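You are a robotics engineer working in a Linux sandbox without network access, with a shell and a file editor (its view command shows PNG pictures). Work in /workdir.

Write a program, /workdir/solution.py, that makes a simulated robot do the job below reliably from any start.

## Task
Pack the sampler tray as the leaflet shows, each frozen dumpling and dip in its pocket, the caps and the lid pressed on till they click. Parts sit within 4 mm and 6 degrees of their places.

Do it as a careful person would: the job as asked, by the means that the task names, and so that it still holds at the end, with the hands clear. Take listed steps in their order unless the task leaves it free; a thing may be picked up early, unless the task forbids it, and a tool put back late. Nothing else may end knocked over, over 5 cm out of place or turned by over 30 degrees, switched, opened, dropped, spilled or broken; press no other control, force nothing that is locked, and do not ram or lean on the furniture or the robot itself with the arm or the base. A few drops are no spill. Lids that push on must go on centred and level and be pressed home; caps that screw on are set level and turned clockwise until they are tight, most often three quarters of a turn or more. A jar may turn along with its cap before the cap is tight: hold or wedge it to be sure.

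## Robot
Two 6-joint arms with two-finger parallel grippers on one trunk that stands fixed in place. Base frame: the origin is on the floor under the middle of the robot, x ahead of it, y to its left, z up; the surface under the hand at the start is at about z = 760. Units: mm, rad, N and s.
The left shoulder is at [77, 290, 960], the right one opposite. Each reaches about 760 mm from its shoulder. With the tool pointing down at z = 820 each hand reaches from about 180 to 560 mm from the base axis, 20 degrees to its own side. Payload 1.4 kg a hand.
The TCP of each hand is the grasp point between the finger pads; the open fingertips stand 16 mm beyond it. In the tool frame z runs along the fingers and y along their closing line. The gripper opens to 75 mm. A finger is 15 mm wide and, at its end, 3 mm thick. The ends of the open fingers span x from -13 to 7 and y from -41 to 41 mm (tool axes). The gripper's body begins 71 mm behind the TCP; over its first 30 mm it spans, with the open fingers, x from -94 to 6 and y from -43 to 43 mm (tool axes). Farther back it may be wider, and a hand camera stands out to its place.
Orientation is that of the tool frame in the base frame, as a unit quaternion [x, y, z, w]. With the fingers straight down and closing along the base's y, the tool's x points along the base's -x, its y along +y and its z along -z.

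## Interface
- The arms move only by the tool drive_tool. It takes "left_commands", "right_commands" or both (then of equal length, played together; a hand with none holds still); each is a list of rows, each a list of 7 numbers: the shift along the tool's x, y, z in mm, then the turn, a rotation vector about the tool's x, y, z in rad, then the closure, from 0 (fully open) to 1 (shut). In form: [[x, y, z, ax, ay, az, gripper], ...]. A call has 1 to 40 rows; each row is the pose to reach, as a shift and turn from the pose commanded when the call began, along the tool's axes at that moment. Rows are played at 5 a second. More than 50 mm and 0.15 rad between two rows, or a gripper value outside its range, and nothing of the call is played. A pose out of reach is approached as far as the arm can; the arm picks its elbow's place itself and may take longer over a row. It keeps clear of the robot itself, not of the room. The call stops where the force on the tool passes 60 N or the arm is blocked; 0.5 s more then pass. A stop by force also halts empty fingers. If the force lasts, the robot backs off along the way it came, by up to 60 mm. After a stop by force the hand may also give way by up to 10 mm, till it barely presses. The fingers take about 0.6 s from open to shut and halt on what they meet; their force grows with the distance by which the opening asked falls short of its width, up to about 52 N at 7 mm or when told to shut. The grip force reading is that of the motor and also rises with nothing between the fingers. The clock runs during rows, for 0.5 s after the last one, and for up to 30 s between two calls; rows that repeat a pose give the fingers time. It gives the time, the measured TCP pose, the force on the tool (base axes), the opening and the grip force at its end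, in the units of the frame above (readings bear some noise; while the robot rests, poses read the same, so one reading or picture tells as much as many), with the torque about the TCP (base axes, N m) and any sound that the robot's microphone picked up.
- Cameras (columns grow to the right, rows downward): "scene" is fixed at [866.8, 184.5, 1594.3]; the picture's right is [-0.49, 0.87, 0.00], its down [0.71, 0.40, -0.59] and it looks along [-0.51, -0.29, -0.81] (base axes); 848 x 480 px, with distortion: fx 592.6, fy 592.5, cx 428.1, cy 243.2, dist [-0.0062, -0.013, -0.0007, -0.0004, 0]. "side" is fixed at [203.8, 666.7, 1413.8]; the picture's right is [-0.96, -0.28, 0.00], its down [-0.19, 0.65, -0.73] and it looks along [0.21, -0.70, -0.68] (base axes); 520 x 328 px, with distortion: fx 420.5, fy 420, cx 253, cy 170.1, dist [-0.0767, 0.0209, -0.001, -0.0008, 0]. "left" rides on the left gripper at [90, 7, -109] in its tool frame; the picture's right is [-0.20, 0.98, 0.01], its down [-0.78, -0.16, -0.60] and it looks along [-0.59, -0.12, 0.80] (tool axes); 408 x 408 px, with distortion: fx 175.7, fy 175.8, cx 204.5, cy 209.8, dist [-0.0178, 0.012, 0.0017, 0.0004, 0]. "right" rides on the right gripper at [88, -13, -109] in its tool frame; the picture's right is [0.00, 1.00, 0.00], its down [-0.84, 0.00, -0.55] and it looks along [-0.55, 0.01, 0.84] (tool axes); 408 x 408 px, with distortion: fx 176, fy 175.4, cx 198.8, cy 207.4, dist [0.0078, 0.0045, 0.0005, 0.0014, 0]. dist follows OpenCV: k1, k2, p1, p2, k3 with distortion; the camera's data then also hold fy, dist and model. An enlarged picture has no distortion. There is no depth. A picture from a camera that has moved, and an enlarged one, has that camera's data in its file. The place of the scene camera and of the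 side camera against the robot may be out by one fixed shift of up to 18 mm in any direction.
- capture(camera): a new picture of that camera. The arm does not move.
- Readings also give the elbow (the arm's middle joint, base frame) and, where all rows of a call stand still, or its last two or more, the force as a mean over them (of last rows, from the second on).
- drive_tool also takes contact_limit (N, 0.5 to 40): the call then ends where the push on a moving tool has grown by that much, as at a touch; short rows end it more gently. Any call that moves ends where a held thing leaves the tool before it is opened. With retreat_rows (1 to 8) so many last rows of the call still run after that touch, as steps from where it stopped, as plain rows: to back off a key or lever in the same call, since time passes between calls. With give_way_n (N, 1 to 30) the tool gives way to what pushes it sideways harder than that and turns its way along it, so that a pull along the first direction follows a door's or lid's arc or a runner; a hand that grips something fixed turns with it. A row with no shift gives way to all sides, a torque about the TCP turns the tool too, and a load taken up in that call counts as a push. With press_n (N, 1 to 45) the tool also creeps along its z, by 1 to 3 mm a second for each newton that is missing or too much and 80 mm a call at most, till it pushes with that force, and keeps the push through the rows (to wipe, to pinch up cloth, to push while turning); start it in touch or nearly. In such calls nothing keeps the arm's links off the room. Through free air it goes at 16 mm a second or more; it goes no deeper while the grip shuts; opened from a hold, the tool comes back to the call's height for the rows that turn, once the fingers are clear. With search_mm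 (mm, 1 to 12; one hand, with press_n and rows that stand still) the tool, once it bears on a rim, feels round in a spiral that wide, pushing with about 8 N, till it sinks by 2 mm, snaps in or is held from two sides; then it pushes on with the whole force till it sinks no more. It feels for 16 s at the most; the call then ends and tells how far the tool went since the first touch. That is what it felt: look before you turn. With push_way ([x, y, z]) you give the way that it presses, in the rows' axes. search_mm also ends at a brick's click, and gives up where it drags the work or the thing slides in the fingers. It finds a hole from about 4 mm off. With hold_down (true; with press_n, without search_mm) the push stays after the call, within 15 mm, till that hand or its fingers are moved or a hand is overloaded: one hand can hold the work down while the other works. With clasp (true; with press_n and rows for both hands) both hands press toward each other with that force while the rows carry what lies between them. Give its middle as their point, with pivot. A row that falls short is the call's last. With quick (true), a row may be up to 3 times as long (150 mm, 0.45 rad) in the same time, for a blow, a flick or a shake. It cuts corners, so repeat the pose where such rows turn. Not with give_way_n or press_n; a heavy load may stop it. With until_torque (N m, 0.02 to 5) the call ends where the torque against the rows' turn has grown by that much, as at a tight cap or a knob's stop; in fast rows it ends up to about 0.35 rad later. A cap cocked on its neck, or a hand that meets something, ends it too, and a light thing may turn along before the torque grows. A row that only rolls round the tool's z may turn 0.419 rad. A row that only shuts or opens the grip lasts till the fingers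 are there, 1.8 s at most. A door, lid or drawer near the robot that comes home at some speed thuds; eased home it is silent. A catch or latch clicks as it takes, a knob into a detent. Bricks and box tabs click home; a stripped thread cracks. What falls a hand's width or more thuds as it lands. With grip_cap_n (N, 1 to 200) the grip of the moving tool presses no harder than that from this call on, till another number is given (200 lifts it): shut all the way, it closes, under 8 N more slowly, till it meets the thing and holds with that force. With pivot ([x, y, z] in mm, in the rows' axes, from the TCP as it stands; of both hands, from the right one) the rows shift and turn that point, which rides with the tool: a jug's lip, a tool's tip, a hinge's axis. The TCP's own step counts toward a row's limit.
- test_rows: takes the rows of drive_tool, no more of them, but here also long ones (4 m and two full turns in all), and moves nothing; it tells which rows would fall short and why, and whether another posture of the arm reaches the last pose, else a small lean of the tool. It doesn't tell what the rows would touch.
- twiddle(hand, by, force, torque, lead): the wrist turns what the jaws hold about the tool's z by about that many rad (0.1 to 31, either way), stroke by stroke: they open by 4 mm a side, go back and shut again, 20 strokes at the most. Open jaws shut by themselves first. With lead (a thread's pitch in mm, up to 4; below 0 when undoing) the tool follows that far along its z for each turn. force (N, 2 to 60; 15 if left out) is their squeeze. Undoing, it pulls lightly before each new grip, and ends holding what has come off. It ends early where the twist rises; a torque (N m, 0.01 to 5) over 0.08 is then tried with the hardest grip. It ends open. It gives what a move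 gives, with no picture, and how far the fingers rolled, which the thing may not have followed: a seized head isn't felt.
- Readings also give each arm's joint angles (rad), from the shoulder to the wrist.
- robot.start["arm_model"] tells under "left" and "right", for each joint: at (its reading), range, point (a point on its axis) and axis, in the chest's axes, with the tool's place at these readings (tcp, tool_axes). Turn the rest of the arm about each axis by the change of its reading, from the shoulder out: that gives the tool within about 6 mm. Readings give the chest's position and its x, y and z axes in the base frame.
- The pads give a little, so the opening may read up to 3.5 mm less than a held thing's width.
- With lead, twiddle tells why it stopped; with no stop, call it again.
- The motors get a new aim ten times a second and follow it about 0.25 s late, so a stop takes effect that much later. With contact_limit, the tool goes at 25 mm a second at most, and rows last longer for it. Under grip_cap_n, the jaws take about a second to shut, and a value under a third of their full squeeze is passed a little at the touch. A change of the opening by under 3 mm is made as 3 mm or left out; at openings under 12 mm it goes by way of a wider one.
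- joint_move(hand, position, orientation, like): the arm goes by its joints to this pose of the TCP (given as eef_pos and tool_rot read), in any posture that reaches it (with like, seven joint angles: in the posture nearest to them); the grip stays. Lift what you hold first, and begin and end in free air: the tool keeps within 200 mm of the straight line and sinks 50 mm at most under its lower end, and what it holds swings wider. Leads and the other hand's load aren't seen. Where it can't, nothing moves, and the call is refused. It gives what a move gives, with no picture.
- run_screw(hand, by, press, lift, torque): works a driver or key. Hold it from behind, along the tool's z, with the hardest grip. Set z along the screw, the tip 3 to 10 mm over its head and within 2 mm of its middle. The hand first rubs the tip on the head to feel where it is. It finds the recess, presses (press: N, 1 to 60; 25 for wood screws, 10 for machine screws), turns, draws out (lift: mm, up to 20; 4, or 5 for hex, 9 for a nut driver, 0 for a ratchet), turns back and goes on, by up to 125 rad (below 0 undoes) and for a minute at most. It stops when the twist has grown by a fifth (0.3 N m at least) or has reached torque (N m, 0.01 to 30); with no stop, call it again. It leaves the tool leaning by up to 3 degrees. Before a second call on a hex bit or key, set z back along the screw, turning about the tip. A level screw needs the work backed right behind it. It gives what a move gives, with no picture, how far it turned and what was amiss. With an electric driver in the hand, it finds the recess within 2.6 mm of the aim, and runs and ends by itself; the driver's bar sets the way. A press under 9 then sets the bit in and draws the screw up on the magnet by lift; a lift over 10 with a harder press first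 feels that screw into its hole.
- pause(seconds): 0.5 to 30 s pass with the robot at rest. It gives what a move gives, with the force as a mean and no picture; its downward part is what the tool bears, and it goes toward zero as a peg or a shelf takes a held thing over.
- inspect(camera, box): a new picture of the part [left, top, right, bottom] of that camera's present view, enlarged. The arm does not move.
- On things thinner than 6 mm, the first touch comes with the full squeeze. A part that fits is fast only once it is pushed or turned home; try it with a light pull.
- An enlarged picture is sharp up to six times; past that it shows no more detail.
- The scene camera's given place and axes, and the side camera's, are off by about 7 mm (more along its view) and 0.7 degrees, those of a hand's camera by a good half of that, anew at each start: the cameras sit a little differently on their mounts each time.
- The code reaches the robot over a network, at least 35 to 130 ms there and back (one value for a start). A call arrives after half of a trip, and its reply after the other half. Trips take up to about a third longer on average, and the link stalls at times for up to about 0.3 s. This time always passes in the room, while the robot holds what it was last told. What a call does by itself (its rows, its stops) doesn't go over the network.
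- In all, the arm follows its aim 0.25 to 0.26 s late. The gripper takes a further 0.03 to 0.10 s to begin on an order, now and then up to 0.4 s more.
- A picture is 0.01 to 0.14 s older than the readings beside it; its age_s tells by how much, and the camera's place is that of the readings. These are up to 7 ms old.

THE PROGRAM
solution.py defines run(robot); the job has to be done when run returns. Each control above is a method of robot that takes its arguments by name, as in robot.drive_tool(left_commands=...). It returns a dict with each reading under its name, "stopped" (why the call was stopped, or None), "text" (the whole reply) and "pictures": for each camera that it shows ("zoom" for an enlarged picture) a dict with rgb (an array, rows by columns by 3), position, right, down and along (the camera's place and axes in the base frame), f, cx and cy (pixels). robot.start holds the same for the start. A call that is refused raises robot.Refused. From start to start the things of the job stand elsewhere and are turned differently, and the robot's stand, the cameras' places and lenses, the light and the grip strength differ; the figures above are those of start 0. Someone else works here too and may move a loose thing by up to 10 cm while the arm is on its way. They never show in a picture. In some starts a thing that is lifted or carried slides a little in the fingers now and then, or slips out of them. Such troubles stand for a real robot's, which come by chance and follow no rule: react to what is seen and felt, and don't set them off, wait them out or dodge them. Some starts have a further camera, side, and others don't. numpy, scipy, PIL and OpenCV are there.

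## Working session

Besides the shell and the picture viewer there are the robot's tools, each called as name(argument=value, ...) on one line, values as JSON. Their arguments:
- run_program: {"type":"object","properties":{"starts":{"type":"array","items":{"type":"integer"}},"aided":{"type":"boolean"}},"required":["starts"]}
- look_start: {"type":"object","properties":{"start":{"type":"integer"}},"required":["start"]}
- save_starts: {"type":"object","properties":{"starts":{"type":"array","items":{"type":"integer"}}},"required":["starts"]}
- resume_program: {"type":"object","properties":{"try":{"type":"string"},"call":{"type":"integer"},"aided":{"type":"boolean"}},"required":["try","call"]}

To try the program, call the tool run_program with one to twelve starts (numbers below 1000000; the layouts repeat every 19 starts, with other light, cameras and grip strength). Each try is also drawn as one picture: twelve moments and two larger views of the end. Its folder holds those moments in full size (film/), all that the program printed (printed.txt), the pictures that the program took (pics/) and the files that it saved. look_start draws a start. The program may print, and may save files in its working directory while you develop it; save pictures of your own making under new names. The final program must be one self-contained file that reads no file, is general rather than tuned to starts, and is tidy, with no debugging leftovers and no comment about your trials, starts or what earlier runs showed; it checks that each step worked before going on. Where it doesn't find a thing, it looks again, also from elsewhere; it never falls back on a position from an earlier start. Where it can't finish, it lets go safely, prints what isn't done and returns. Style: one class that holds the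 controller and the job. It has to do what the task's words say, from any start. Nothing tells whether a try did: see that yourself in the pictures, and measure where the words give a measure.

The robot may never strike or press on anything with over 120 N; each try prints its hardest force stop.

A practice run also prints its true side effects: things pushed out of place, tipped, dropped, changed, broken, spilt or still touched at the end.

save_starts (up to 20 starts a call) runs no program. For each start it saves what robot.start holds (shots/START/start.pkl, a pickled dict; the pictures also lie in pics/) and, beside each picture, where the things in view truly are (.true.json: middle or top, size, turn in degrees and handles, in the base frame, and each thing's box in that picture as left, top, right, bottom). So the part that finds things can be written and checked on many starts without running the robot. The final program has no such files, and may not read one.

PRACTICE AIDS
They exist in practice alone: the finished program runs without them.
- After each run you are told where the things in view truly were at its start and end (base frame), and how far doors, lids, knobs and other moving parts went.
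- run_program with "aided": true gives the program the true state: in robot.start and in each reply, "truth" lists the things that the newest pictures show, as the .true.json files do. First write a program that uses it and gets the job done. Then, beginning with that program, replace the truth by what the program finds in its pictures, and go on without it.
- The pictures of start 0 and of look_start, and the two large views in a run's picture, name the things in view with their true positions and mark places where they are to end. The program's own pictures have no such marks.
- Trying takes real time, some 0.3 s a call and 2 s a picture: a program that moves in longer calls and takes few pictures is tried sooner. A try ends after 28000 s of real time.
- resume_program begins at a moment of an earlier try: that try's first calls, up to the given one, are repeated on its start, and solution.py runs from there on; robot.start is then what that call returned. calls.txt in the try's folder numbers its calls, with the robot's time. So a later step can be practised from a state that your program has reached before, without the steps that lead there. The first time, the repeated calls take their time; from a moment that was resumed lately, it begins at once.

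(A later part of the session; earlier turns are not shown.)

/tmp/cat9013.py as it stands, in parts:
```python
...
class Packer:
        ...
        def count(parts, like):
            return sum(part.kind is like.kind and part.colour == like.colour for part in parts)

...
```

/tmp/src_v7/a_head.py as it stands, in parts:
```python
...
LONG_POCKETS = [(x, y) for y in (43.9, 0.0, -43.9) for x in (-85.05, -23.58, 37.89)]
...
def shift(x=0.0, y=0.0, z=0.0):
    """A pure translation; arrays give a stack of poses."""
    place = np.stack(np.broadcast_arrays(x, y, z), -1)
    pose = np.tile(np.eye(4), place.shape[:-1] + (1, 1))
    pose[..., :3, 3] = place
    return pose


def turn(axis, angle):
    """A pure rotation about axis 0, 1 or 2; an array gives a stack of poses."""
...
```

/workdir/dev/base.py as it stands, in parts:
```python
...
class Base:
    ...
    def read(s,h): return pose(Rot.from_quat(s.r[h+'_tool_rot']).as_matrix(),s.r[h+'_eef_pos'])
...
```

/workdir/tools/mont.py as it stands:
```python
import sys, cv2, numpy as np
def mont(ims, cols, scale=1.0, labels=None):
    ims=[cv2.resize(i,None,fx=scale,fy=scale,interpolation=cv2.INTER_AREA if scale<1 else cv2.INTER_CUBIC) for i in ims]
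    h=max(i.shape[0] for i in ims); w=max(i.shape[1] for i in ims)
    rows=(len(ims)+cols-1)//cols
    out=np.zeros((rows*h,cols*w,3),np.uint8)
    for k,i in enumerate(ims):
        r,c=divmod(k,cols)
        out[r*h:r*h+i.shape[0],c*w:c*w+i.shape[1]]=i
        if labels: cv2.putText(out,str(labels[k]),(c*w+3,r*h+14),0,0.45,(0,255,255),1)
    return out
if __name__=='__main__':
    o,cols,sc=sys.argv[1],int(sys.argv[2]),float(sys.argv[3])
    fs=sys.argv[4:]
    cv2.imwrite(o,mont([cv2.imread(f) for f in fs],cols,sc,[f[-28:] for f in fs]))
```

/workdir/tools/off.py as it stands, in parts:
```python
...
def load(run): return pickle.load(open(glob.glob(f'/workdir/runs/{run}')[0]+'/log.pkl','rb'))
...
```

run_program(starts=[58,62,72,64,67,69,66,59,60,63,68,71], aided=true)

```text
start 58: the program ran to its end; ended at 918 s after 677 calls; force stops 0; side effects: none; picture: runs/026_start58/film.png
truly, at the start (base frame, mm): black sampler tray middle [518.0, 28.0, 776.0], turned -79.0 degrees; frozen white dumpling middle [404.0, 293.0, 789.0], turned -1.0 degrees; frozen white dumpling middle [441.0, 351.0, 789.0], turned 49.0 degrees; frozen white dumpling middle [455.0, 228.0, 789.0], turned 74.0 degrees; frozen green dumpling middle [529.0, 217.0, 789.0], turned -92.0 degrees; frozen green dumpling middle [458.0, 293.0, 789.0], turned -94.0 degrees; frozen green dumpling middle [394.0, 229.0, 789.0], turned -68.0 degrees; frozen purple dumpling middle [360.0, 355.0, 789.0], turned 73.0 degrees; frozen purple dumpling middle [504.0, 289.0, 789.0], turned 77.0 degrees; frozen purple dumpling middle [520.0, 351.0, 789.0], turned -127.0 degrees; red dip pot middle [382.0, -62.0, 784.0], turned -49.0 degrees; yellow dip pot middle [321.0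, 235.0, 784.0], turned -163.0 degrees; white pot cap middle [368.0, 87.0, 775.0], turned 14.0 degrees; white pot cap middle [385.0, 4.0, 775.0], turned -115.0 degrees; clear sampler lid middle [582.0, -321.0, 801.0], turned 25.0 degrees; frozen dumpling tray middle [458.0, 293.0, 776.0], turned -80.0 degrees
truly, at the end (base frame, mm): black sampler tray middle [522.0, 29.0, 776.0], turned -80.0 degrees; frozen white dumpling middle [574.0, -1.0, 790.0], turned -80.0 degrees; frozen white dumpling middle [463.0, 105.0, 790.0], turned -79.0 degrees; frozen white dumpling middle [517.0, 53.0, 790.0], turned -79.0 degrees; frozen green dumpling middle [505.0, 114.0, 790.0], turned 101.0 degrees; frozen green dumpling middle [486.0, -18.0, 790.0], turned -79.0 degrees; frozen green dumpling middle [560.0, 59.0, 790.0], turned -79.0 degrees; frozen purple dumpling middle [551.0, 122.0, 790.0], turned 100.0 degrees; frozen purple dumpling middle [474.0, 44.0, 790.0], turned 102.0 degrees; frozen purple dumpling middle [527.0, -9.0, 790.0], turned 102.0 degrees; red dip pot middle [507.0, -70.0, 789.0], turned -8.0 degrees; yellow dip pot middle [569.0, -58.0, 789.0], turned -157.0 degrees; white pot cap middle [507.0, -70.0, 802.0], turned -26.0 degrees; white pot cap middle [569.0, -58.0, 802.0], turned -141.0 degrees; clear sampler lid middle [522.0, 29.0, 806.0], turned 100.0 degrees; frozen dumpling tray middle [458.0, 293.0, 776.0], turned -80.0 degrees

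start 62: the program ran to its end; ended at 985 s after 716 calls; force stops 0; side effects: none; picture: runs/026_start62/film.png
truly, at the start (base frame, mm): black sampler tray middle [518.0, 83.0, 762.0], turned -40.0 degrees; frozen white dumpling middle [225.0, 361.0, 775.0], turned -14.0 degrees; frozen white dumpling middle [337.0, 273.0, 775.0], turned -85.0 degrees; frozen white dumpling middle [255.0, 417.0, 775.0], turned 35.0 degrees; frozen green dumpling middle [295.0, 233.0, 775.0], turned 36.0 degrees; frozen green dumpling middle [313.0, 330.0, 775.0], turned 153.0 degrees; frozen green dumpling middle [407.0, 282.0, 775.0], turned -168.0 degrees; frozen purple dumpling middle [317.0, 441.0, 775.0], turned 130.0 degrees; frozen purple dumpling middle [373.0, 356.0, 775.0], turned -48.0 degrees; frozen purple dumpling middle [264.0, 293.0, 775.0], turned -43.0 degrees; red dip pot middle [393.0, -48.0, 769.0], turned 134.0 degrees; yellow dip pot middle [333.0, 127.0, 769.0], turned 123.0 degrees; white pot cap middle [416.0, -131.0, 761.0], turned -18.0 degrees; white pot cap middle [282.0, 120.0, 761.0], turned -93.0 degrees; clear sampler lid middle [656.0, -209.0, 786.0], turned -35.0 degrees; frozen dumpling tray middle [303.0, 339.0, 762.0], turned -63.0 degrees
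truly, at the end (base frame, mm): black sampler tray middle [531.0, 78.0, 762.0], turned -42.0 degrees; frozen white dumpling middle [442.0, 100.0, 776.0], turned -42.0 degrees; frozen white dumpling middle [584.0, 86.0, 776.0], turned -62.0 degrees; frozen white dumpling middle [513.0, 93.0, 776.0], turned -42.0 degrees; frozen green dumpling middle [471.0, 132.0, 776.0], turned -42.0 degrees; frozen green dumpling middle [543.0, 122.0, 776.0], turned 139.0 degrees; frozen green dumpling middle [531.0, 23.0, 776.0], turned 138.0 degrees; frozen purple dumpling middle [560.0, 53.0, 776.0], turned 138.0 degrees; frozen purple dumpling middle [498.0, 163.0, 776.0], turned -42.0 degrees; frozen purple dumpling middle [488.0, 61.0, 776.0], turned -42.0 degrees; red dip pot middle [578.0, -5.0, 774.0], turned 152.0 degrees; yellow dip pot middle [619.0, 40.0, 774.0], turned 105.0 degrees; white pot cap middle [416.0, -131.0, 761.0], turned -18.0 degrees; white pot cap middle [619.0, 40.0, 788.0], turned 14.0 degrees; clear sampler lid middle [656.0, -209.0, 786.0], turned -35.0 degrees; frozen dumpling tray middle [303.0, 339.0, 762.0], turned -63.0 degrees
Not done: white cap
Not done: white cap
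Not done: teal lid

start 72: the program ran to its end; ended at 1056 s after 767 calls; force stops 0; side effects: none; picture: runs/026_start72/film.png
truly, at the start (base frame, mm): black sampler tray middle [592.0, -115.0, 763.0], turned -77.0 degrees; frozen white dumpling middle [442.0, 201.0, 776.0], turned 129.0 degrees; frozen white dumpling middle [566.0, 201.0, 776.0], turned 68.0 degrees; frozen white dumpling middle [514.0, 180.0, 776.0], turned -70.0 degrees; frozen green dumpling middle [585.0, 107.0, 776.0], turned -164.0 degrees; frozen green dumpling middle [467.0, 105.0, 776.0], turned -62.0 degrees; frozen green dumpling middle [510.0, 105.0, 776.0], turned -107.0 degrees; frozen purple dumpling middle [552.0, 259.0, 776.0], turned 51.0 degrees; frozen purple dumpling middle [428.0, 148.0, 776.0], turned 32.0 degrees; frozen purple dumpling middle [477.0, 243.0, 776.0], turned 6.0 degrees; red dip pot middle [437.0, -56.0, 771.0], turned 100.0 degrees; yellow dip pot middle [466.0, -175.0, 771.0], turned 130.0 degrees; white pot cap middle [496.0, -395.0, 762.0], turned 139.0 degrees; white pot cap middle [430.0, -233.0, 762.0], turned 177.0 degrees; clear sampler lid middle [668.0, -359.0, 788.0], turned -157.0 degrees; frozen dumpling tray middle [508.0, 169.0, 763.0], turned -74.0 degrees
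truly, at the end (base frame, mm): black sampler tray middle [587.0, -116.0, 763.0], turned -76.0 degrees; frozen white dumpling middle [638.0, -141.0, 777.0], turned -75.0 degrees; frozen white dumpling middle [526.0, -46.0, 777.0], turned -75.0 degrees; frozen white dumpling middle [582.0, -94.0, 777.0], turned -73.0 degrees; frozen green dumpling middle [555.0, -162.0, 777.0], turned 105.0 degrees; frozen green dumpling middle [624.0, -85.0, 777.0], turned -76.0 degrees; frozen green dumpling middle [565.0, -37.0, 777.0], turned -80.0 degrees; frozen purple dumpling middle [540.0, -103.0, 777.0], turned -75.0 degrees; frozen purple dumpling middle [597.0, -152.0, 777.0], turned 104.0 degrees; frozen purple dumpling middle [608.0, -23.0, 777.0], turned -78.0 degrees; red dip pot middle [579.0, -211.0, 775.0], turned 103.0 degrees; yellow dip pot middle [637.0, -197.0, 775.0], turned 166.0 degrees; white pot cap middle [579.0, -211.0, 788.0], turned 127.0 degrees; white pot cap middle [637.0, -197.0, 788.0], turned -179.0 degrees; clear sampler lid middle [587.0, -116.0, 793.0], turned 104.0 degrees

start 64: the program ran to its end; ended at 1065 s after 730 calls; force stops 0; side effects: none; picture: runs/026_start64/film.png
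truly, at the start (base frame, mm): black sampler tray middle [536.0, -120.0, 768.0], turned -83.0 degrees; frozen white dumpling middle [470.0, 301.0, 781.0], turned 104.0 degrees; frozen white dumpling middle [498.0, 134.0, 781.0], turned -175.0 degrees; frozen white dumpling middle [440.0, 161.0, 781.0], turned -20.0 degrees; frozen green dumpling middle [591.0, 236.0, 781.0], turned 29.0 degrees; frozen green dumpling middle [514.0, 202.0, 781.0], turned 38.0 degrees; frozen green dumpling middle [582.0, 179.0, 781.0], turned 149.0 degrees; frozen purple dumpling middle [532.0, 288.0, 781.0], turned 139.0 degrees; frozen purple dumpling middle [457.0, 206.0, 781.0], turned 158.0 degrees; frozen purple dumpling middle [559.0, 130.0, 781.0], turned -173.0 degrees; red dip pot middle [416.0, -33.0, 775.0], turned 4.0 degrees; yellow dip pot middle [433.0, 59.0, 775.0], turned 11.0 degrees; white pot cap middle [369.0, -222.0, 767.0], turned -66.0 degrees; white pot cap middle [382.0, -148.0, 767.0], turned 104.0 degrees; clear sampler lid middle [487.0, -453.0, 792.0], turned 87.0 degrees; frozen dumpling tray middle [521.0, 209.0, 768.0], turned -102.0 degrees
truly, at the end (base frame, mm): black sampler tray middle [536.0, -120.0, 768.0], turned -83.0 degrees; frozen white dumpling middle [485.0, -44.0, 782.0], turned 99.0 degrees; frozen white dumpling middle [533.0, -99.0, 782.0], turned 94.0 degrees; frozen white dumpling middle [582.0, -150.0, 782.0], turned 97.0 degrees; frozen green dumpling middle [574.0, -93.0, 782.0], turned -83.0 degrees; frozen green dumpling middle [499.0, -160.0, 782.0], turned 98.0 degrees; frozen green dumpling middle [526.0, -40.0, 782.0], turned 97.0 degrees; frozen purple dumpling middle [490.0, -104.0, 782.0], turned 98.0 degrees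; frozen purple dumpling middle [540.0, -157.0, 782.0], turned -82.0 degrees; frozen purple dumpling middle [566.0, -34.0, 782.0], turned 96.0 degrees; red dip pot middle [518.0, -213.0, 780.0], turned -4.0 degrees; yellow dip pot middle [577.0, -206.0, 780.0], turned 7.0 degrees; white pot cap middle [577.0, -206.0, 793.0], turned -68.0 degrees; white pot cap middle [518.0, -213.0, 793.0], turned 98.0 degrees; clear sampler lid middle [536.0, -120.0, 797.0], turned 97.0 degrees; frozen dumpling tray middle [521.0, 209.0, 768.0], turned -102.0 degrees

start 67: the program ran to its end; ended at 831 s after 561 calls; force stops 0; side effects: none; picture: runs/026_start67/film.png
truly, at the start (base frame, mm): black sampler tray middle [530.0, 81.0, 770.0], turned -90.0 degrees; frozen white dumpling middle [425.0, 362.0, 783.0], turned 64.0 degrees; frozen white dumpling middle [366.0, 312.0, 783.0], turned 80.0 degrees; frozen white dumpling middle [519.0, 291.0, 783.0], turned 39.0 degrees; frozen green dumpling middle [404.0, 438.0, 783.0], turned 132.0 degrees; frozen green dumpling middle [462.0, 419.0, 783.0], turned -9.0 degrees; frozen green dumpling middle [491.0, 359.0, 783.0], turned -152.0 degrees; frozen purple dumpling middle [333.0, 397.0, 783.0], turned -51.0 degrees; frozen purple dumpling middle [464.0, 303.0, 783.0], turned -146.0 degrees; frozen purple dumpling middle [403.0, 254.0, 783.0], turned -8.0 degrees; red dip pot middle [317.0, 491.0, 778.0], turned 179.0 degrees; yellow dip pot middle [336.0, 136.0, 778.0], turned -50.0 degrees; white pot cap middle [381.0, 18.0, 769.0], turned -116.0 degrees; white pot cap middle [402.0, -96.0, 769.0], turned -96.0 degrees; clear sampler lid middle [590.0, -220.0, 795.0], turned -56.0 degrees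; frozen dumpling tray middle [438.0, 352.0, 769.0], turned -66.0 degrees
truly, at the end (base frame, mm): black sampler tray middle [529.0, 81.0, 770.0], turned -91.0 degrees; frozen white dumpling middle [573.0, 44.0, 784.0], turned 89.0 degrees; frozen white dumpling middle [528.0, 104.0, 784.0], turned 89.0 degrees; frozen white dumpling middle [486.0, 167.0, 784.0], turned -90.0 degrees; frozen green dumpling middle [571.0, 101.0, 784.0], turned 89.0 degrees; frozen green dumpling middle [529.0, 164.0, 784.0], turned 90.0 degrees; frozen green dumpling middle [485.0, 44.0, 784.0], turned 90.0 degrees; frozen purple dumpling middle [529.0, 42.0, 784.0], turned 89.0 degrees; frozen purple dumpling middle [487.0, 105.0, 784.0], turned 90.0 degrees; frozen purple dumpling middle [573.0, 164.0, 784.0], turned 89.0 degrees; red dip pot middle [496.0, -10.0, 782.0], turned 48.0 degrees; yellow dip pot middle [558.0, -12.0, 782.0], turned -79.0 degrees; white pot cap middle [496.0, -10.0, 795.0], turned -128.0 degrees; white pot cap middle [558.0, -12.0, 795.0], turned -116.0 degrees; clear sampler lid middle [603.0, -219.0, 795.0], turned -56.0 degrees; frozen dumpling tray middle [438.0, 352.0, 769.0], turned -66.0 degrees
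Stopped: the sampler tray was not found
Not done: teal lid

start 69: the program ran to its end; ended at 1000 s after 703 calls; force stops 0; side effects: none; picture: runs/026_start69/film.png
truly, at the start (base frame, mm): black sampler tray middle [535.0, -95.0, 771.0], turned -94.0 degrees; frozen white dumpling middle [590.0, 116.0, 784.0], turned -168.0 degrees; frozen white dumpling middle [462.0, 244.0, 784.0], turned 143.0 degrees; frozen white dumpling middle [477.0, 185.0, 784.0], turned 68.0 degrees; frozen green dumpling middle [534.0, 241.0, 784.0], turned 170.0 degrees; frozen green dumpling middle [591.0, 229.0, 784.0], turned -41.0 degrees; frozen green dumpling middle [584.0, 179.0, 784.0], turned 158.0 degrees; frozen purple dumpling middle [475.0, 114.0, 784.0], turned -114.0 degrees; frozen purple dumpling middle [529.0, 108.0, 784.0], turned 163.0 degrees; frozen purple dumpling middle [528.0, 161.0, 784.0], turned 153.0 degrees; red dip pot middle [362.0, 62.0, 778.0], turned -154.0 degrees; yellow dip pot middle [409.0, -37.0, 778.0], turned 143.0 degrees; white pot cap middle [337.0, -167.0, 770.0], turned 141.0 degrees; white pot cap middle [424.0, -306.0, 770.0], turned -46.0 degrees; clear sampler lid middle [438.0, -430.0, 795.0], turned -179.0 degrees; frozen dumpling tray middle [529.0, 172.0, 771.0], turned -94.0 degrees
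truly, at the end (base frame, mm): black sampler tray middle [537.0, -95.0, 771.0], turned -93.0 degrees; frozen white dumpling middle [499.0, -13.0, 784.0], turned 86.0 degrees; frozen white dumpling middle [537.0, -75.0, 784.0], turned 87.0 degrees; frozen white dumpling middle [577.0, -135.0, 784.0], turned 90.0 degrees; frozen green dumpling middle [579.0, -75.0, 784.0], turned -95.0 degrees; frozen green dumpling middle [542.0, -15.0, 784.0], turned -92.0 degrees; frozen green dumpling middle [494.0, -128.0, 784.0], turned -93.0 degrees; frozen purple dumpling middle [581.0, -16.0, 784.0], turned -93.0 degrees; frozen purple dumpling middle [533.0, -132.0, 784.0], turned 87.0 degrees; frozen purple dumpling middle [496.0, -70.0, 784.0], turned 87.0 degrees; red dip pot middle [503.0, -183.0, 783.0], turned -146.0 degrees; yellow dip pot middle [561.0, -185.0, 783.0], turned 149.0 degrees; white pot cap middle [561.0, -185.0, 795.0], turned 128.0 degrees; white pot cap middle [503.0, -183.0, 795.0], turned -18.0 degrees; clear sampler lid middle [537.0, -95.0, 801.0], turned -93.0 degrees

start 66: the program ran to its end; ended at 865 s after 641 calls; force stops 0; side effects: none; picture: runs/026_start66/film.png
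truly, at the start (base frame, mm): black sampler tray middle [506.0, -234.0, 759.0], turned -107.0 degrees; frozen white dumpling middle [577.0, 130.0, 772.0], turned 158.0 degrees; frozen white dumpling middle [429.0, 17.0, 772.0], turned -81.0 degrees; frozen white dumpling middle [523.0, 29.0, 772.0], turned 35.0 degrees; frozen green dumpling middle [509.0, 161.0, 772.0], turned 81.0 degrees; frozen green dumpling middle [560.0, 75.0, 772.0], turned 94.0 degrees; frozen green dumpling middle [444.0, 89.0, 772.0], turned -168.0 degrees; frozen purple dumpling middle [517.0, 95.0, 772.0], turned -128.0 degrees; frozen purple dumpling middle [462.0, 173.0, 772.0], turned -104.0 degrees; frozen purple dumpling middle [548.0, -14.0, 772.0], turned 88.0 degrees; red dip pot middle [364.0, -427.0, 767.0], turned 11.0 degrees; yellow dip pot middle [373.0, -80.0, 767.0], turned 126.0 degrees; white pot cap middle [539.0, -426.0, 758.0], turned 143.0 degrees; white pot cap middle [351.0, -241.0, 758.0], turned 17.0 degrees; clear sampler lid middle [477.0, -614.0, 785.0], turned 15.0 degrees; frozen dumpling tray middle [516.0, 80.0, 758.0], turned -96.0 degrees
truly, at the end (base frame, mm): black sampler tray middle [505.0, -233.0, 759.0], turned -108.0 degrees; frozen white dumpling middle [488.0, -136.0, 773.0], turned -107.0 degrees; frozen white dumpling middle [537.0, -285.0, 773.0], turned -107.0 degrees; frozen white dumpling middle [513.0, -210.0, 773.0], turned 72.0 degrees; frozen green dumpling middle [533.0, -148.0, 773.0], turned -108.0 degrees; frozen green dumpling middle [451.0, -256.0, 773.0], turned 73.0 degrees; frozen green dumpling middle [555.0, -224.0, 773.0], turned -107.0 degrees; frozen purple dumpling middle [573.0, -162.0, 773.0], turned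 -109.0 degrees; frozen purple dumpling middle [469.0, -197.0, 773.0], turned -107.0 degrees; frozen purple dumpling middle [495.0, -270.0, 773.0], turned -108.0 degrees; red dip pot middle [445.0, -313.0, 772.0], turned 85.0 degrees; yellow dip pot middle [505.0, -334.0, 772.0], turned 137.0 degrees; white pot cap middle [445.0, -313.0, 785.0], turned 155.0 degrees; white pot cap middle [505.0, -334.0, 785.0], turned -25.0 degrees; clear sampler lid middle [505.0, -233.0, 790.0], turned 72.0 degrees

start 59: the program ran to its end; ended at 950 s after 684 calls; force stops 0; side effects: none; picture: runs/026_start59/film.png
truly, at the start (base frame, mm): black sampler tray middle [454.0, -188.0, 771.0], turned -91.0 degrees; frozen white dumpling middle [359.0, 168.0, 784.0], turned 10.0 degrees; frozen white dumpling middle [434.0, 81.0, 784.0], turned -10.0 degrees; frozen white dumpling middle [483.0, 168.0, 784.0], turned -85.0 degrees; frozen green dumpling middle [412.0, 180.0, 784.0], turned 124.0 degrees; frozen green dumpling middle [363.0, 20.0, 784.0], turned -20.0 degrees; frozen green dumpling middle [423.0, 19.0, 784.0], turned -122.0 degrees; frozen purple dumpling middle [341.0, 70.0, 784.0], turned 126.0 degrees; frozen purple dumpling middle [487.0, 80.0, 784.0], turned 82.0 degrees; frozen purple dumpling middle [464.0, -8.0, 784.0], turned -96.0 degrees; red dip pot middle [345.0, -195.0, 779.0], turned 3.0 degrees; yellow dip pot middle [326.0, -89.0, 779.0], turned 64.0 degrees; white pot cap middle [326.0, -344.0, 770.0], turned -164.0 degrees; white pot cap middle [295.0, -487.0, 770.0], turned 9.0 degrees; clear sampler lid middle [435.0, -570.0, 796.0], turned -88.0 degrees; frozen dumpling tray middle [422.0, 84.0, 770.0],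 turned -90.0 degrees
truly, at the end (base frame, mm): black sampler tray middle [445.0, -152.0, 771.0], turned -90.0 degrees; frozen white dumpling middle [446.0, -127.0, 785.0], turned 91.0 degrees; frozen white dumpling middle [490.0, -188.0, 785.0], turned -93.0 degrees; frozen white dumpling middle [401.0, -65.0, 785.0], turned -89.0 degrees; frozen green dumpling middle [402.0, -191.0, 785.0], turned 92.0 degrees; frozen green dumpling middle [490.0, -127.0, 785.0], turned 92.0 degrees; frozen green dumpling middle [445.0, -65.0, 785.0], turned -89.0 degrees; frozen purple dumpling middle [489.0, -66.0, 785.0], turned -89.0 degrees; frozen purple dumpling middle [402.0, -129.0, 785.0], turned 92.0 degrees; frozen purple dumpling middle [446.0, -189.0, 785.0], turned -90.0 degrees; red dip pot middle [415.0, -247.0, 784.0], turned 73.0 degrees; yellow dip pot middle [476.0, -245.0, 784.0], turned 95.0 degrees; white pot cap middle [476.0, -245.0, 797.0], turned -130.0 degrees; white pot cap middle [415.0, -247.0, 797.0], turned 47.0 degrees; clear sampler lid middle [445.0, -152.0, 801.0], turned 91.0 degrees

start 60: the program ran to its end; ended at 850 s after 634 calls; force stops 0; side effects: none; picture: runs/026_start60/film.png
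truly, at the start (base frame, mm): black sampler tray middle [512.0, -104.0, 756.0], turned -89.0 degrees; frozen white dumpling middle [337.0, 157.0, 769.0], turned -7.0 degrees; frozen white dumpling middle [448.0, 249.0, 769.0], turned 129.0 degrees; frozen white dumpling middle [401.0, 142.0, 769.0], turned -84.0 degrees; frozen green dumpling middle [449.0, 158.0, 769.0], turned 141.0 degrees; frozen green dumpling middle [351.0, 105.0, 769.0], turned -129.0 degrees; frozen green dumpling middle [404.0, 75.0, 769.0], turned -96.0 degrees; frozen purple dumpling middle [317.0, 234.0, 769.0], turned -64.0 degrees; frozen purple dumpling middle [403.0, 216.0, 769.0], turned -51.0 degrees; frozen purple dumpling middle [454.0, 77.0, 769.0], turned 91.0 degrees; red dip pot middle [441.0, -282.0, 764.0], turned 160.0 degrees; yellow dip pot middle [390.0, -73.0, 764.0], turned 91.0 degrees; white pot cap middle [337.0, -40.0, 755.0], turned -96.0 degrees; white pot cap middle [346.0, -225.0, 755.0], turned 145.0 degrees; clear sampler lid middle [435.0, -504.0, 781.0], turned 72.0 degrees; frozen dumpling tray middle [402.0, 158.0, 755.0], turned -85.0 degrees
truly, at the end (base frame, mm): black sampler tray middle [515.0, -104.0, 756.0], turned -90.0 degrees; frozen white dumpling middle [557.0, -141.0, 770.0], turned 90.0 degrees; frozen white dumpling middle [516.0, -82.0, 770.0], turned 91.0 degrees; frozen white dumpling middle [470.0, -20.0, 770.0], turned -87.0 degrees; frozen green dumpling middle [513.0, -18.0, 770.0], turned 95.0 degrees; frozen green dumpling middle [557.0, -81.0, 770.0], turned 90.0 degrees; frozen green dumpling middle [470.0, -142.0, 770.0], turned -90.0 degrees; frozen purple dumpling middle [472.0, -81.0, 770.0], turned -90.0 degrees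; frozen purple dumpling middle [559.0, -21.0, 770.0], turned -88.0 degrees; frozen purple dumpling middle [514.0, -143.0, 770.0], turned 90.0 degrees; red dip pot middle [483.0, -198.0, 768.0], turned -130.0 degrees; yellow dip pot middle [544.0, -198.0, 768.0], turned 122.0 degrees; white pot cap middle [483.0, -198.0, 781.0], turned -102.0 degrees; white pot cap middle [544.0, -198.0, 781.0], turned 132.0 degrees; clear sampler lid middle [515.0, -104.0, 786.0], turned -90.0 degrees; frozen dumpling tray middle [404.0, 159.0, 755.0], turned -86.0 degrees

start 63: the program ran to its end; ended at 921 s after 678 calls; force stops 0; side effects: none; picture: runs/026_start63/film.png
truly, at the start (base frame, mm): black sampler tray middle [477.0, -112.0, 757.0], turned -101.0 degrees; frozen white dumpling middle [424.0, 174.0, 770.0], turned 111.0 degrees; frozen white dumpling middle [485.0, 222.0, 770.0], turned -144.0 degrees; frozen white dumpling middle [405.0, 99.0, 770.0], turned 0.0 degrees; frozen green dumpling middle [517.0, 142.0, 770.0], turned 50.0 degrees; frozen green dumpling middle [480.0, 166.0, 770.0], turned -143.0 degrees; frozen green dumpling middle [462.0, 111.0, 770.0], turned -126.0 degrees; frozen purple dumpling middle [565.0, 220.0, 770.0], turned 73.0 degrees; frozen purple dumpling middle [408.0, 245.0, 770.0], turned -179.0 degrees; frozen purple dumpling middle [531.0, 95.0, 770.0], turned 80.0 degrees; red dip pot middle [362.0, -84.0, 764.0], turned 75.0 degrees; yellow dip pot middle [340.0, -205.0, 764.0], turned -177.0 degrees; white pot cap middle [326.0, -135.0, 756.0], turned -122.0 degrees; white pot cap middle [298.0, -326.0, 756.0], turned 101.0 degrees; clear sampler lid middle [441.0, -421.0, 781.0], turned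 -141.0 degrees; frozen dumpling tray middle [472.0, 171.0, 757.0], turned -99.0 degrees
truly, at the end (base frame, mm): black sampler tray middle [479.0, -112.0, 757.0], turned -101.0 degrees; frozen white dumpling middle [484.0, -88.0, 771.0], turned 80.0 degrees; frozen white dumpling middle [453.0, -24.0, 771.0], turned -102.0 degrees; frozen white dumpling middle [513.0, -156.0, 771.0], turned 80.0 degrees; frozen green dumpling middle [431.0, -139.0, 771.0], turned 80.0 degrees; frozen green dumpling middle [495.0, -30.0, 771.0], turned 79.0 degrees; frozen green dumpling middle [524.0, -99.0, 771.0], turned -104.0 degrees; frozen purple dumpling middle [443.0, -84.0, 771.0], turned 80.0 degrees; frozen purple dumpling middle [472.0, -148.0, 771.0], turned 79.0 degrees; frozen purple dumpling middle [538.0, -40.0, 771.0], turned 77.0 degrees; red dip pot middle [433.0, -196.0, 769.0], turned 89.0 degrees; yellow dip pot middle [491.0, -207.0, 769.0], turned -139.0 degrees; white pot cap middle [433.0, -196.0, 782.0], turned -130.0 degrees; white pot cap middle [491.0, -207.0, 782.0], turned 160.0 degrees; clear sampler lid middle [479.0, -112.0, 786.0], turned -101.0 degrees; frozen dumpling tray middle [472.0, 171.0, 757.0], turned -99.0 degrees

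start 68: the program ran to its end; ended at 911 s after 664 calls; force stops 0; side effects: none; picture: runs/026_start68/film.png
truly, at the start (base frame, mm): black sampler tray middle [415.0, -212.0, 768.0], turned -99.0 degrees; frozen white dumpling middle [405.0, 69.0, 782.0], turned 169.0 degrees; frozen white dumpling middle [340.0, 136.0, 782.0], turned 28.0 degrees; frozen white dumpling middle [343.0, 63.0, 782.0], turned -97.0 degrees; frozen green dumpling middle [417.0, 185.0, 782.0], turned 45.0 degrees; frozen green dumpling middle [473.0, 118.0, 782.0], turned -162.0 degrees; frozen green dumpling middle [472.0, 28.0, 782.0], turned -131.0 degrees; frozen purple dumpling middle [465.0, 176.0, 782.0], turned -82.0 degrees; frozen purple dumpling middle [401.0, 120.0, 782.0], turned -71.0 degrees; frozen purple dumpling middle [358.0, 202.0, 782.0], turned 3.0 degrees; red dip pot middle [237.0, 4.0, 776.0], turned -19.0 degrees; yellow dip pot middle [300.0, -215.0, 776.0], turned 68.0 degrees; white pot cap middle [220.0, -56.0, 768.0], turned 53.0 degrees; white pot cap middle [312.0, -85.0, 768.0], turned 32.0 degrees; clear sampler lid middle [386.0, -520.0, 794.0], turned -156.0 degrees; frozen dumpling tray middle [401.0, 120.0, 768.0], turned -96.0 degrees
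truly, at the end (base frame, mm): black sampler tray middle [419.0, -212.0, 768.0], turned -100.0 degrees; frozen white dumpling middle [390.0, -121.0, 783.0], turned -99.0 degrees; frozen white dumpling middle [455.0, -259.0, 783.0], turned 83.0 degrees; frozen white dumpling middle [422.0, -190.0, 783.0], turned -99.0 degrees; frozen green dumpling middle [370.0, -242.0, 783.0], turned -99.0 degrees; frozen green dumpling middle [434.0, -127.0, 783.0], turned 81.0 degrees; frozen green dumpling middle [465.0, -195.0, 783.0], turned -100.0 degrees; frozen purple dumpling middle [379.0, -180.0, 783.0], turned -99.0 degrees; frozen purple dumpling middle [477.0, -134.0, 783.0], turned 81.0 degrees; frozen purple dumpling middle [413.0, -249.0, 783.0], turned -100.0 degrees; red dip pot middle [371.0, -300.0, 781.0], turned -137.0 degrees; yellow dip pot middle [433.0, -311.0, 781.0], turned -33.0 degrees; white pot cap middle [371.0, -300.0, 794.0], turned 59.0 degrees; white pot cap middle [433.0, -311.0, 794.0], turned -6.0 degrees; clear sampler lid middle [419.0, -212.0, 799.0], turned -99.0 degrees; frozen dumpling tray middle [401.0, 120.0, 768.0], turned -96.0 degrees

start 71: the program ran to its end; ended at 906 s after 649 calls; force stops 0; side effects: none; picture: runs/026_start71/film.png
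truly, at the start (base frame, mm): black sampler tray middle [467.0, -330.0, 767.0], turned 91.0 degrees; frozen white dumpling middle [509.0, -63.0, 780.0], turned 79.0 degrees; frozen white dumpling middle [435.0, 72.0, 780.0], turned 95.0 degrees; frozen white dumpling middle [449.0, -93.0, 780.0], turned -60.0 degrees; frozen green dumpling middle [491.0, 97.0, 780.0], turned 18.0 degrees; frozen green dumpling middle [579.0, 71.0, 780.0], turned -142.0 degrees; frozen green dumpling middle [446.0, -2.0, 780.0], turned 46.0 degrees; frozen purple dumpling middle [497.0, 19.0, 780.0], turned 109.0 degrees; frozen purple dumpling middle [574.0, 20.0, 780.0], turned 1.0 degrees; frozen purple dumpling middle [558.0, -48.0, 780.0], turned -135.0 degrees; red dip pot middle [372.0, -174.0, 775.0], turned -66.0 degrees; yellow dip pot middle [317.0, -331.0, 775.0], turned -32.0 degrees; white pot cap middle [335.0, -268.0, 767.0], turned -72.0 degrees; white pot cap middle [322.0, -496.0, 767.0], turned -84.0 degrees; clear sampler lid middle [490.0, -586.0, 792.0], turned 159.0 degrees; frozen dumpling tray middle [505.0, 6.0, 767.0], turned -93.0 degrees
truly, at the end (base frame, mm): black sampler tray middle [466.0, -330.0, 767.0], turned 90.0 degrees; frozen white dumpling middle [509.0, -415.0, 781.0], turned -90.0 degrees; frozen white dumpling middle [465.0, -352.0, 781.0], turned -90.0 degrees; frozen white dumpling middle [423.0, -294.0, 781.0], turned 90.0 degrees; frozen green dumpling middle [467.0, -412.0, 781.0], turned -89.0 degrees; frozen green dumpling middle [507.0, -294.0, 781.0], turned -90.0 degrees; frozen green dumpling middle [425.0, -353.0, 781.0], turned 90.0 degrees; frozen purple dumpling middle [425.0, -412.0, 781.0], turned 90.0 degrees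; frozen purple dumpling middle [506.0, -351.0, 781.0], turned -92.0 degrees; frozen purple dumpling middle [466.0, -293.0, 781.0], turned -90.0 degrees; red dip pot middle [496.0, -241.0, 780.0], turned -34.0 degrees; yellow dip pot middle [436.0, -241.0, 780.0], turned 58.0 degrees; white pot cap middle [436.0, -241.0, 792.0], turned -58.0 degrees; white pot cap middle [496.0, -241.0, 792.0], turned -8.0 degrees; clear sampler lid middle [466.0, -330.0, 796.0], turned 90.0 degrees
```

```bash
cd /workdir/tools; cat > fin.py <<'EOF'
from off import *
for d in sorted(glob.glob('/workdir/runs/%03d_*'%int(sys.argv[1]))):
    L=pickle.load(open(d+'/log.pkl','rb'));R={}
    for e in L['log']:
        if e['kind']!='pic' or not e['truth']: continue
        T=[t for t in e['truth'] if 'tilt' in t];tr=[t for t in T if 'black' in t['name']]
        if not tr: continue
        tr=tr[0];s=e['state'][4];F=shift(*tr['centre'][:2])@turn(2,e['state'][3])
        for t in T:
            p=np.linalg.solve(F,shift(*t['centre'][:2]))[:2,3]
            if t['name'].endswith('dumpling'):
                m=p-np.array(LONG_POCKETS)*s;i=np.linalg.norm(m,axis=1).argmin()
                if np.linalg.norm(m[i])<15: R[i]='%4.1f/%d%s'%(np.linalg.norm(m[i]),abs((t['yaw']-tr['yaw']+90)%180-90),'t%d'%t['tilt'] if t['tilt']>2 else '')
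    n=open(d+'/notes.txt').read();print(d[-7:],'%.3f'%s,' '.join(R.get(i,'  -  ') for i in range(9)),'setb',n.count('SETBACK'),'lost',n.count(' lost '))
EOF
python fin.py 26; grep -E "STEP|LOCATED|MOVE|gripped|lost|SETBACK|check |TEXT|FAR|Trace|opened" ../runs/026_start62/notes.txt | tail -42 | cut -c1-130; tail -32 ../runs/026_start67/notes.txt | cut -c1-140
```

```text
start58 1.014  1.0/0  2.1/1  1.3/0  1.3/1  0.8/1  2.0/2  0.8/1  0.4/2  1.3/1 setb 1 lost 0
start59 1.007  0.3/1  1.3/2  1.9/3  1.4/1  1.7/1  1.4/0  1.8/1  1.5/2  1.1/2 setb 3 lost 0
start60 0.995  1.5/2  1.8/0  1.8/0  2.7/5  1.7/1  1.5/0  1.8/3  0.9/0  1.2/0 setb 1 lost 0
start62 0.957  0.5/0  2.5/1  2.1/20  0.8/0  1.2/0  2.1/0  0.8/0  1.9/0  1.0/0 setb 4 lost 0
start63 0.959  1.6/2  1.1/3  0.1/1  2.0/0  1.9/1  0.4/0  0.9/1  2.6/1  0.6/1 setb 1 lost 0
start64 0.960  2.6/1  1.3/0  1.4/0  2.1/0  1.6/3  0.9/1  0.4/2  2.3/1  1.2/1 setb 0 lost 0
start66 1.023  2.3/1  0.3/1  1.7/1  2.5/0  0.6/0  1.9/0  0.9/1  0.9/1  0.7/1 setb 2 lost 0
start67 0.978  0.5/0  2.7/0  1.8/0  1.3/1  1.3/0  2.0/0  2.6/1  0.6/1  0.8/1 setb 0 lost 0
start68 1.007  1.6/1  2.2/0  1.8/3  0.7/1  1.8/1  0.9/0  1.3/1  1.0/1  1.3/1 setb 0 lost 0
start69 0.949  2.1/0  0.8/2  1.9/3  0.8/1  2.6/0  2.3/0  1.2/1  0.8/0  0.8/0 setb 0 lost 0
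start71 0.963  1.1/0  1.2/0  0.8/0  0.8/1  1.3/0  0.5/0  3.2/0  2.8/2  1.3/0 setb 1 lost 1
start72 0.974  2.1/2  2.4/0  0.3/1  1.8/4  0.8/3  0.8/0  1.3/1  1.5/1  0.5/1 setb 1 lost 0
455 #317 check purple dumpling 0.78 [ 1.63  0.56  0.37  0.12 -0.2  -0.02]
455 #317 STEP 8 purple dumpling
455 #317 MOVE left [264. 292. 763.] yaw -0 lean 0 pitch 6 cost 4.0 to slot
470 #325 gripped 24.6 25.823932159090216 [-0.48  0.2  -0.48 -0.    0.    0.  ]
484 #336 opened [-0.97  0.74 -1.43  0.11 -0.08  0.02]
485 #338 check purple dumpling 0.8 [ 1.74  1.01  0.49  0.07 -0.55 -0.1 ]
485 #338 STEP 9 yellow pot
485 #338 MOVE left [333. 125. 759.] yaw -0 lean 0 pitch 36 cost 4.3 to slot
500 #347 gripped 30.9 31.757349877476678 [ 1.22  0.59 -0.3   0.    0.   -0.  ]
525 #368 opened [ 2.15  0.43  0.79  0.07 -0.41 -0.05]
527 #370 check yellow pot 0.84 [ 0.3   1.4   0.5  -0.15 -0.65  0.  ]
527 #370 STEP 10 red pot
527 #370 MOVE right [394. -49. 759.] yaw -0 lean 0 pitch 42 cost 3.2 to slot
550 #383 gripped 30.9 31.76480665810616 [-0.36 -0.01 -0.98  0.    0.01 -0.  ]
576 #402 opened [ 1.18 -0.76 -0.93 -0.06 -0.17  0.04]
578 #404 check red pot 0.74 [ 0.03 -1.1  -0.5  -1.56 -0.43 -0.  ]
578 #404 STEP 11 white cap
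578 #404 MOVE left [281. 118. 759.] yaw -0 lean 0 pitch 36 cost 2.1 to slot
596 #414 gripped 34.5 35.60234412696341 [ 1.4   1.09 -0.69  0.   -0.    0.  ]
701 #501 SETBACK
711 #506 opened [-0.15 -0.06 -0.05  0.2  -0.18  0.12]
713 #507 STEP 11 white cap
713 #507 MOVE left [283. 116. 759.] yaw -0 lean 0 pitch 36 cost 2.1 to slot
722 #516 gripped 34.5 35.59574584587882 [ 1.38 -0.32 -0.75 -0.01 -0.   -0.01]
824 #600 SETBACK
834 #605 opened [ 0.31  0.37 -0.15  0.38 -0.3   0.  ]
835 #606 STEP 11 white cap
835 #606 MOVE left [282. 116. 759.] yaw -0 lean 0 pitch 36 cost 3.5 to slot
849 #616 gripped 34.8 35.59089490834103 [ 0.69  1.16  0.3  -0.01  0.   -0.  ]
911 #664 opened [ 0.31 -0.08 -2.92 -9.34  1.53  0.04]
912 #666 check white cap 0.85 [-1.1  -0.52  1.93 -0.6   0.31 -0.  ]
912 #666 STEP 11 white cap
931 #678 TEXT stopped in row 3 (left hand): the arm was blocked (hand on something outside); the commanded pose is now the measure
934 #681 check white cap 0.84 [-0.12 -0.43  1.45 -0.28 -0.16 -0.  ]
934 #681 SETBACK
934 #681 STEP 11 white cap
961 #700 TEXT stopped in row 3 (left hand): the arm was blocked (hand on something outside); the commanded pose is now the measure
964 #703 check white cap 0.88 [ 1.34  0.61  1.15 -0.3   0.78 -0.  ]
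970 #708 check white cap 0.93 [ 0.91  0.26  1.3  -0.01  0.6  -0.  ]
974 #711 check white cap 0.95 [ 0.82 -0.7   1.59 -0.63  1.14 -0.  ]
980 #715 LOCATED white cap 0 [617.67  39.28  26.65] [0.97]
980 #715 SETBACK
710 #500     check_slot_purpledumpling sup 0.58 shown 1.00 sur 0.5 [ 1.4  0.8  0.   0.  -0.2 -0.2] sc 0.70 fit-true [0.3 0.5 0.1] yaw 0 tilt
710 #500 check purple dumpling 0.58 [ 1.42  0.75  0.01  0.01 -0.23 -0.16]
710 #501     tray sup 0.92 shown 0.74 sur 0.7 [ 0.1  0.   0.1 -0.   0.   0. ] 
710 #501     check_slot_purpledumpling sup 0.91 shown 1.00 sur 0.4 [-0.   0.8  0.2 -0.  -0.   0.6] sc 0.85 fit-true [ 0.1 -0.5  0.3] yaw 0 t
710 #501 check purple dumpling 0.91 [-0.05  0.8   0.18 -0.04 -0.02  0.61]
710 #501 MOVE right [ 590. -222.  763.] yaw 90 lean -0 pitch 42 cost 3.3 to slot
719 #504     confirm_teallid sup 0.94 shown 1.00 sur 0.3 [ 0.   0.4  0.4 -0.  -0.1  0.2] sc 0.88 fit-true [ 0.1 -0.3 -0.5] yaw 1 tilt 0
722 #506     settle 1 [ 1.2  1.5  0.8 -0.4  0.3  0.2] 
722 #507     confirm_teallid sup 0.85 shown 1.00 sur 0.5 [-0.7 -0.3 -0.3  0.1 -0.1  0.1] sc 0.83 fit-true [-0.5  0.  -0.8] yaw 1 tilt 0
726 #511     settle 3 [-0.9 -0.5  0.6 -0.1 -0.1  0. ] 
727 #513     confirm_teallid sup 0.88 shown 1.00 sur 0.9 [-0.  -1.1  0.4  0.1 -0.  -1. ] sc 0.86 fit-true [-0.9 -0.3 -0.6] yaw -0 tilt 0
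729 #514 gripped 57.0 57.296410306991994 [-0.33 -1.38  0.2  -0.   -0.   -0.  ]
730 #516     held_teallid sup 0.70 shown 0.72 sur 1.0 [ 0.4 -0.2  0.1  0.1  0.   0.2] sc 0.00 fit-true [-0.4  0.1 -0.7] yaw 1 tilt 0
734 #518     tray sup 0.64 shown 0.68 sur 2.0 [-0.   0.7  0.9  0.1  0.2 -0.3] 
734 #518     held_teallid sup 0.66 shown 0.72 sur 0.4 [ 0.1 -0.1 -0.   0.  -0.   0.2] sc 0.00 fit-true [-0.6  0.6 -0.4] yaw 1 tilt 0
736 #520     tray sup 0.58 shown 0.78 sur 1.3 [ 0.7  0.1 -0.8 -0.1 -0.1 -0. ] 
736 #520     tray sup 0.58 shown 0.78 sur 1.2 [ 0.7  0.1 -0.8 -0.1 -0.1 -0. ] 
742 #523     tray sup 0.30 shown 0.85 sur 1.2 [0.1 0.1 1.1 0.2 0.1 0.2] 
750 #526     tray sup 0.44 shown 0.29 sur 0.4 [-1.7  1.3  0.4  0.   0.   0.2] 
758 #529     tray sup 0.47 shown 0.88 sur 1.5 [-2.2 -1.9  0.7 -0.1  0.2  0.6] 
765 #532     tray sup 0.44 shown 0.61 sur 0.2 [-0.7  0.3  0.1  0.  -0.   0.3] 
772 #535     tray sup 0.56 shown 0.39 sur 2.9 [-0.9  1.1 -0.8 -0.   0.2  0.2] 
780 #538     tray sup 0.49 shown 0.92 sur 0.5 [-1.9 -1.9  0.3  0.   0.1  0.5] 
788 #541     tray sup 0.48 shown 1.00 sur 0.4 [0.1 0.5 0.3 0.1 0.  0.1] 
795 #544     tray sup 0.60 shown 0.46 sur 1.4 [ 1.   0.6  0.9  0.1 -0.   0. ] 
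804 #547     tray sup 0.43 shown 0.45 sur 1.2 [-1.7 -1.3 -0.4 -0.1  0.1  0.5] 
818 #554     settle 4 [-2.4 -0.4 -1.7 -0.1 -0.1 -0.1] 
820 #555 lower 0 [ 0.9   2.4  13.57  0.35 -0.01  0.02] [-1.4, -0.7, 3.8] 56.8
822 #556 lower 2 [ 1.15  3.56 12.27  0.68 -0.07 -0.02] [-0.7, 0.1, 3.4] 56.8
823 #557 lower 5 [ 1.18  4.54 11.51  1.05 -0.12 -0.04] [-2.2, -0.4, 4.2] 56.6
824 #558 eased [ 0.84  4.92 12.39  1.12 -0.04  0.03]
825 #559 opened [ 0.46  0.7   0.35  1.3  -0.16  0.  ]
```

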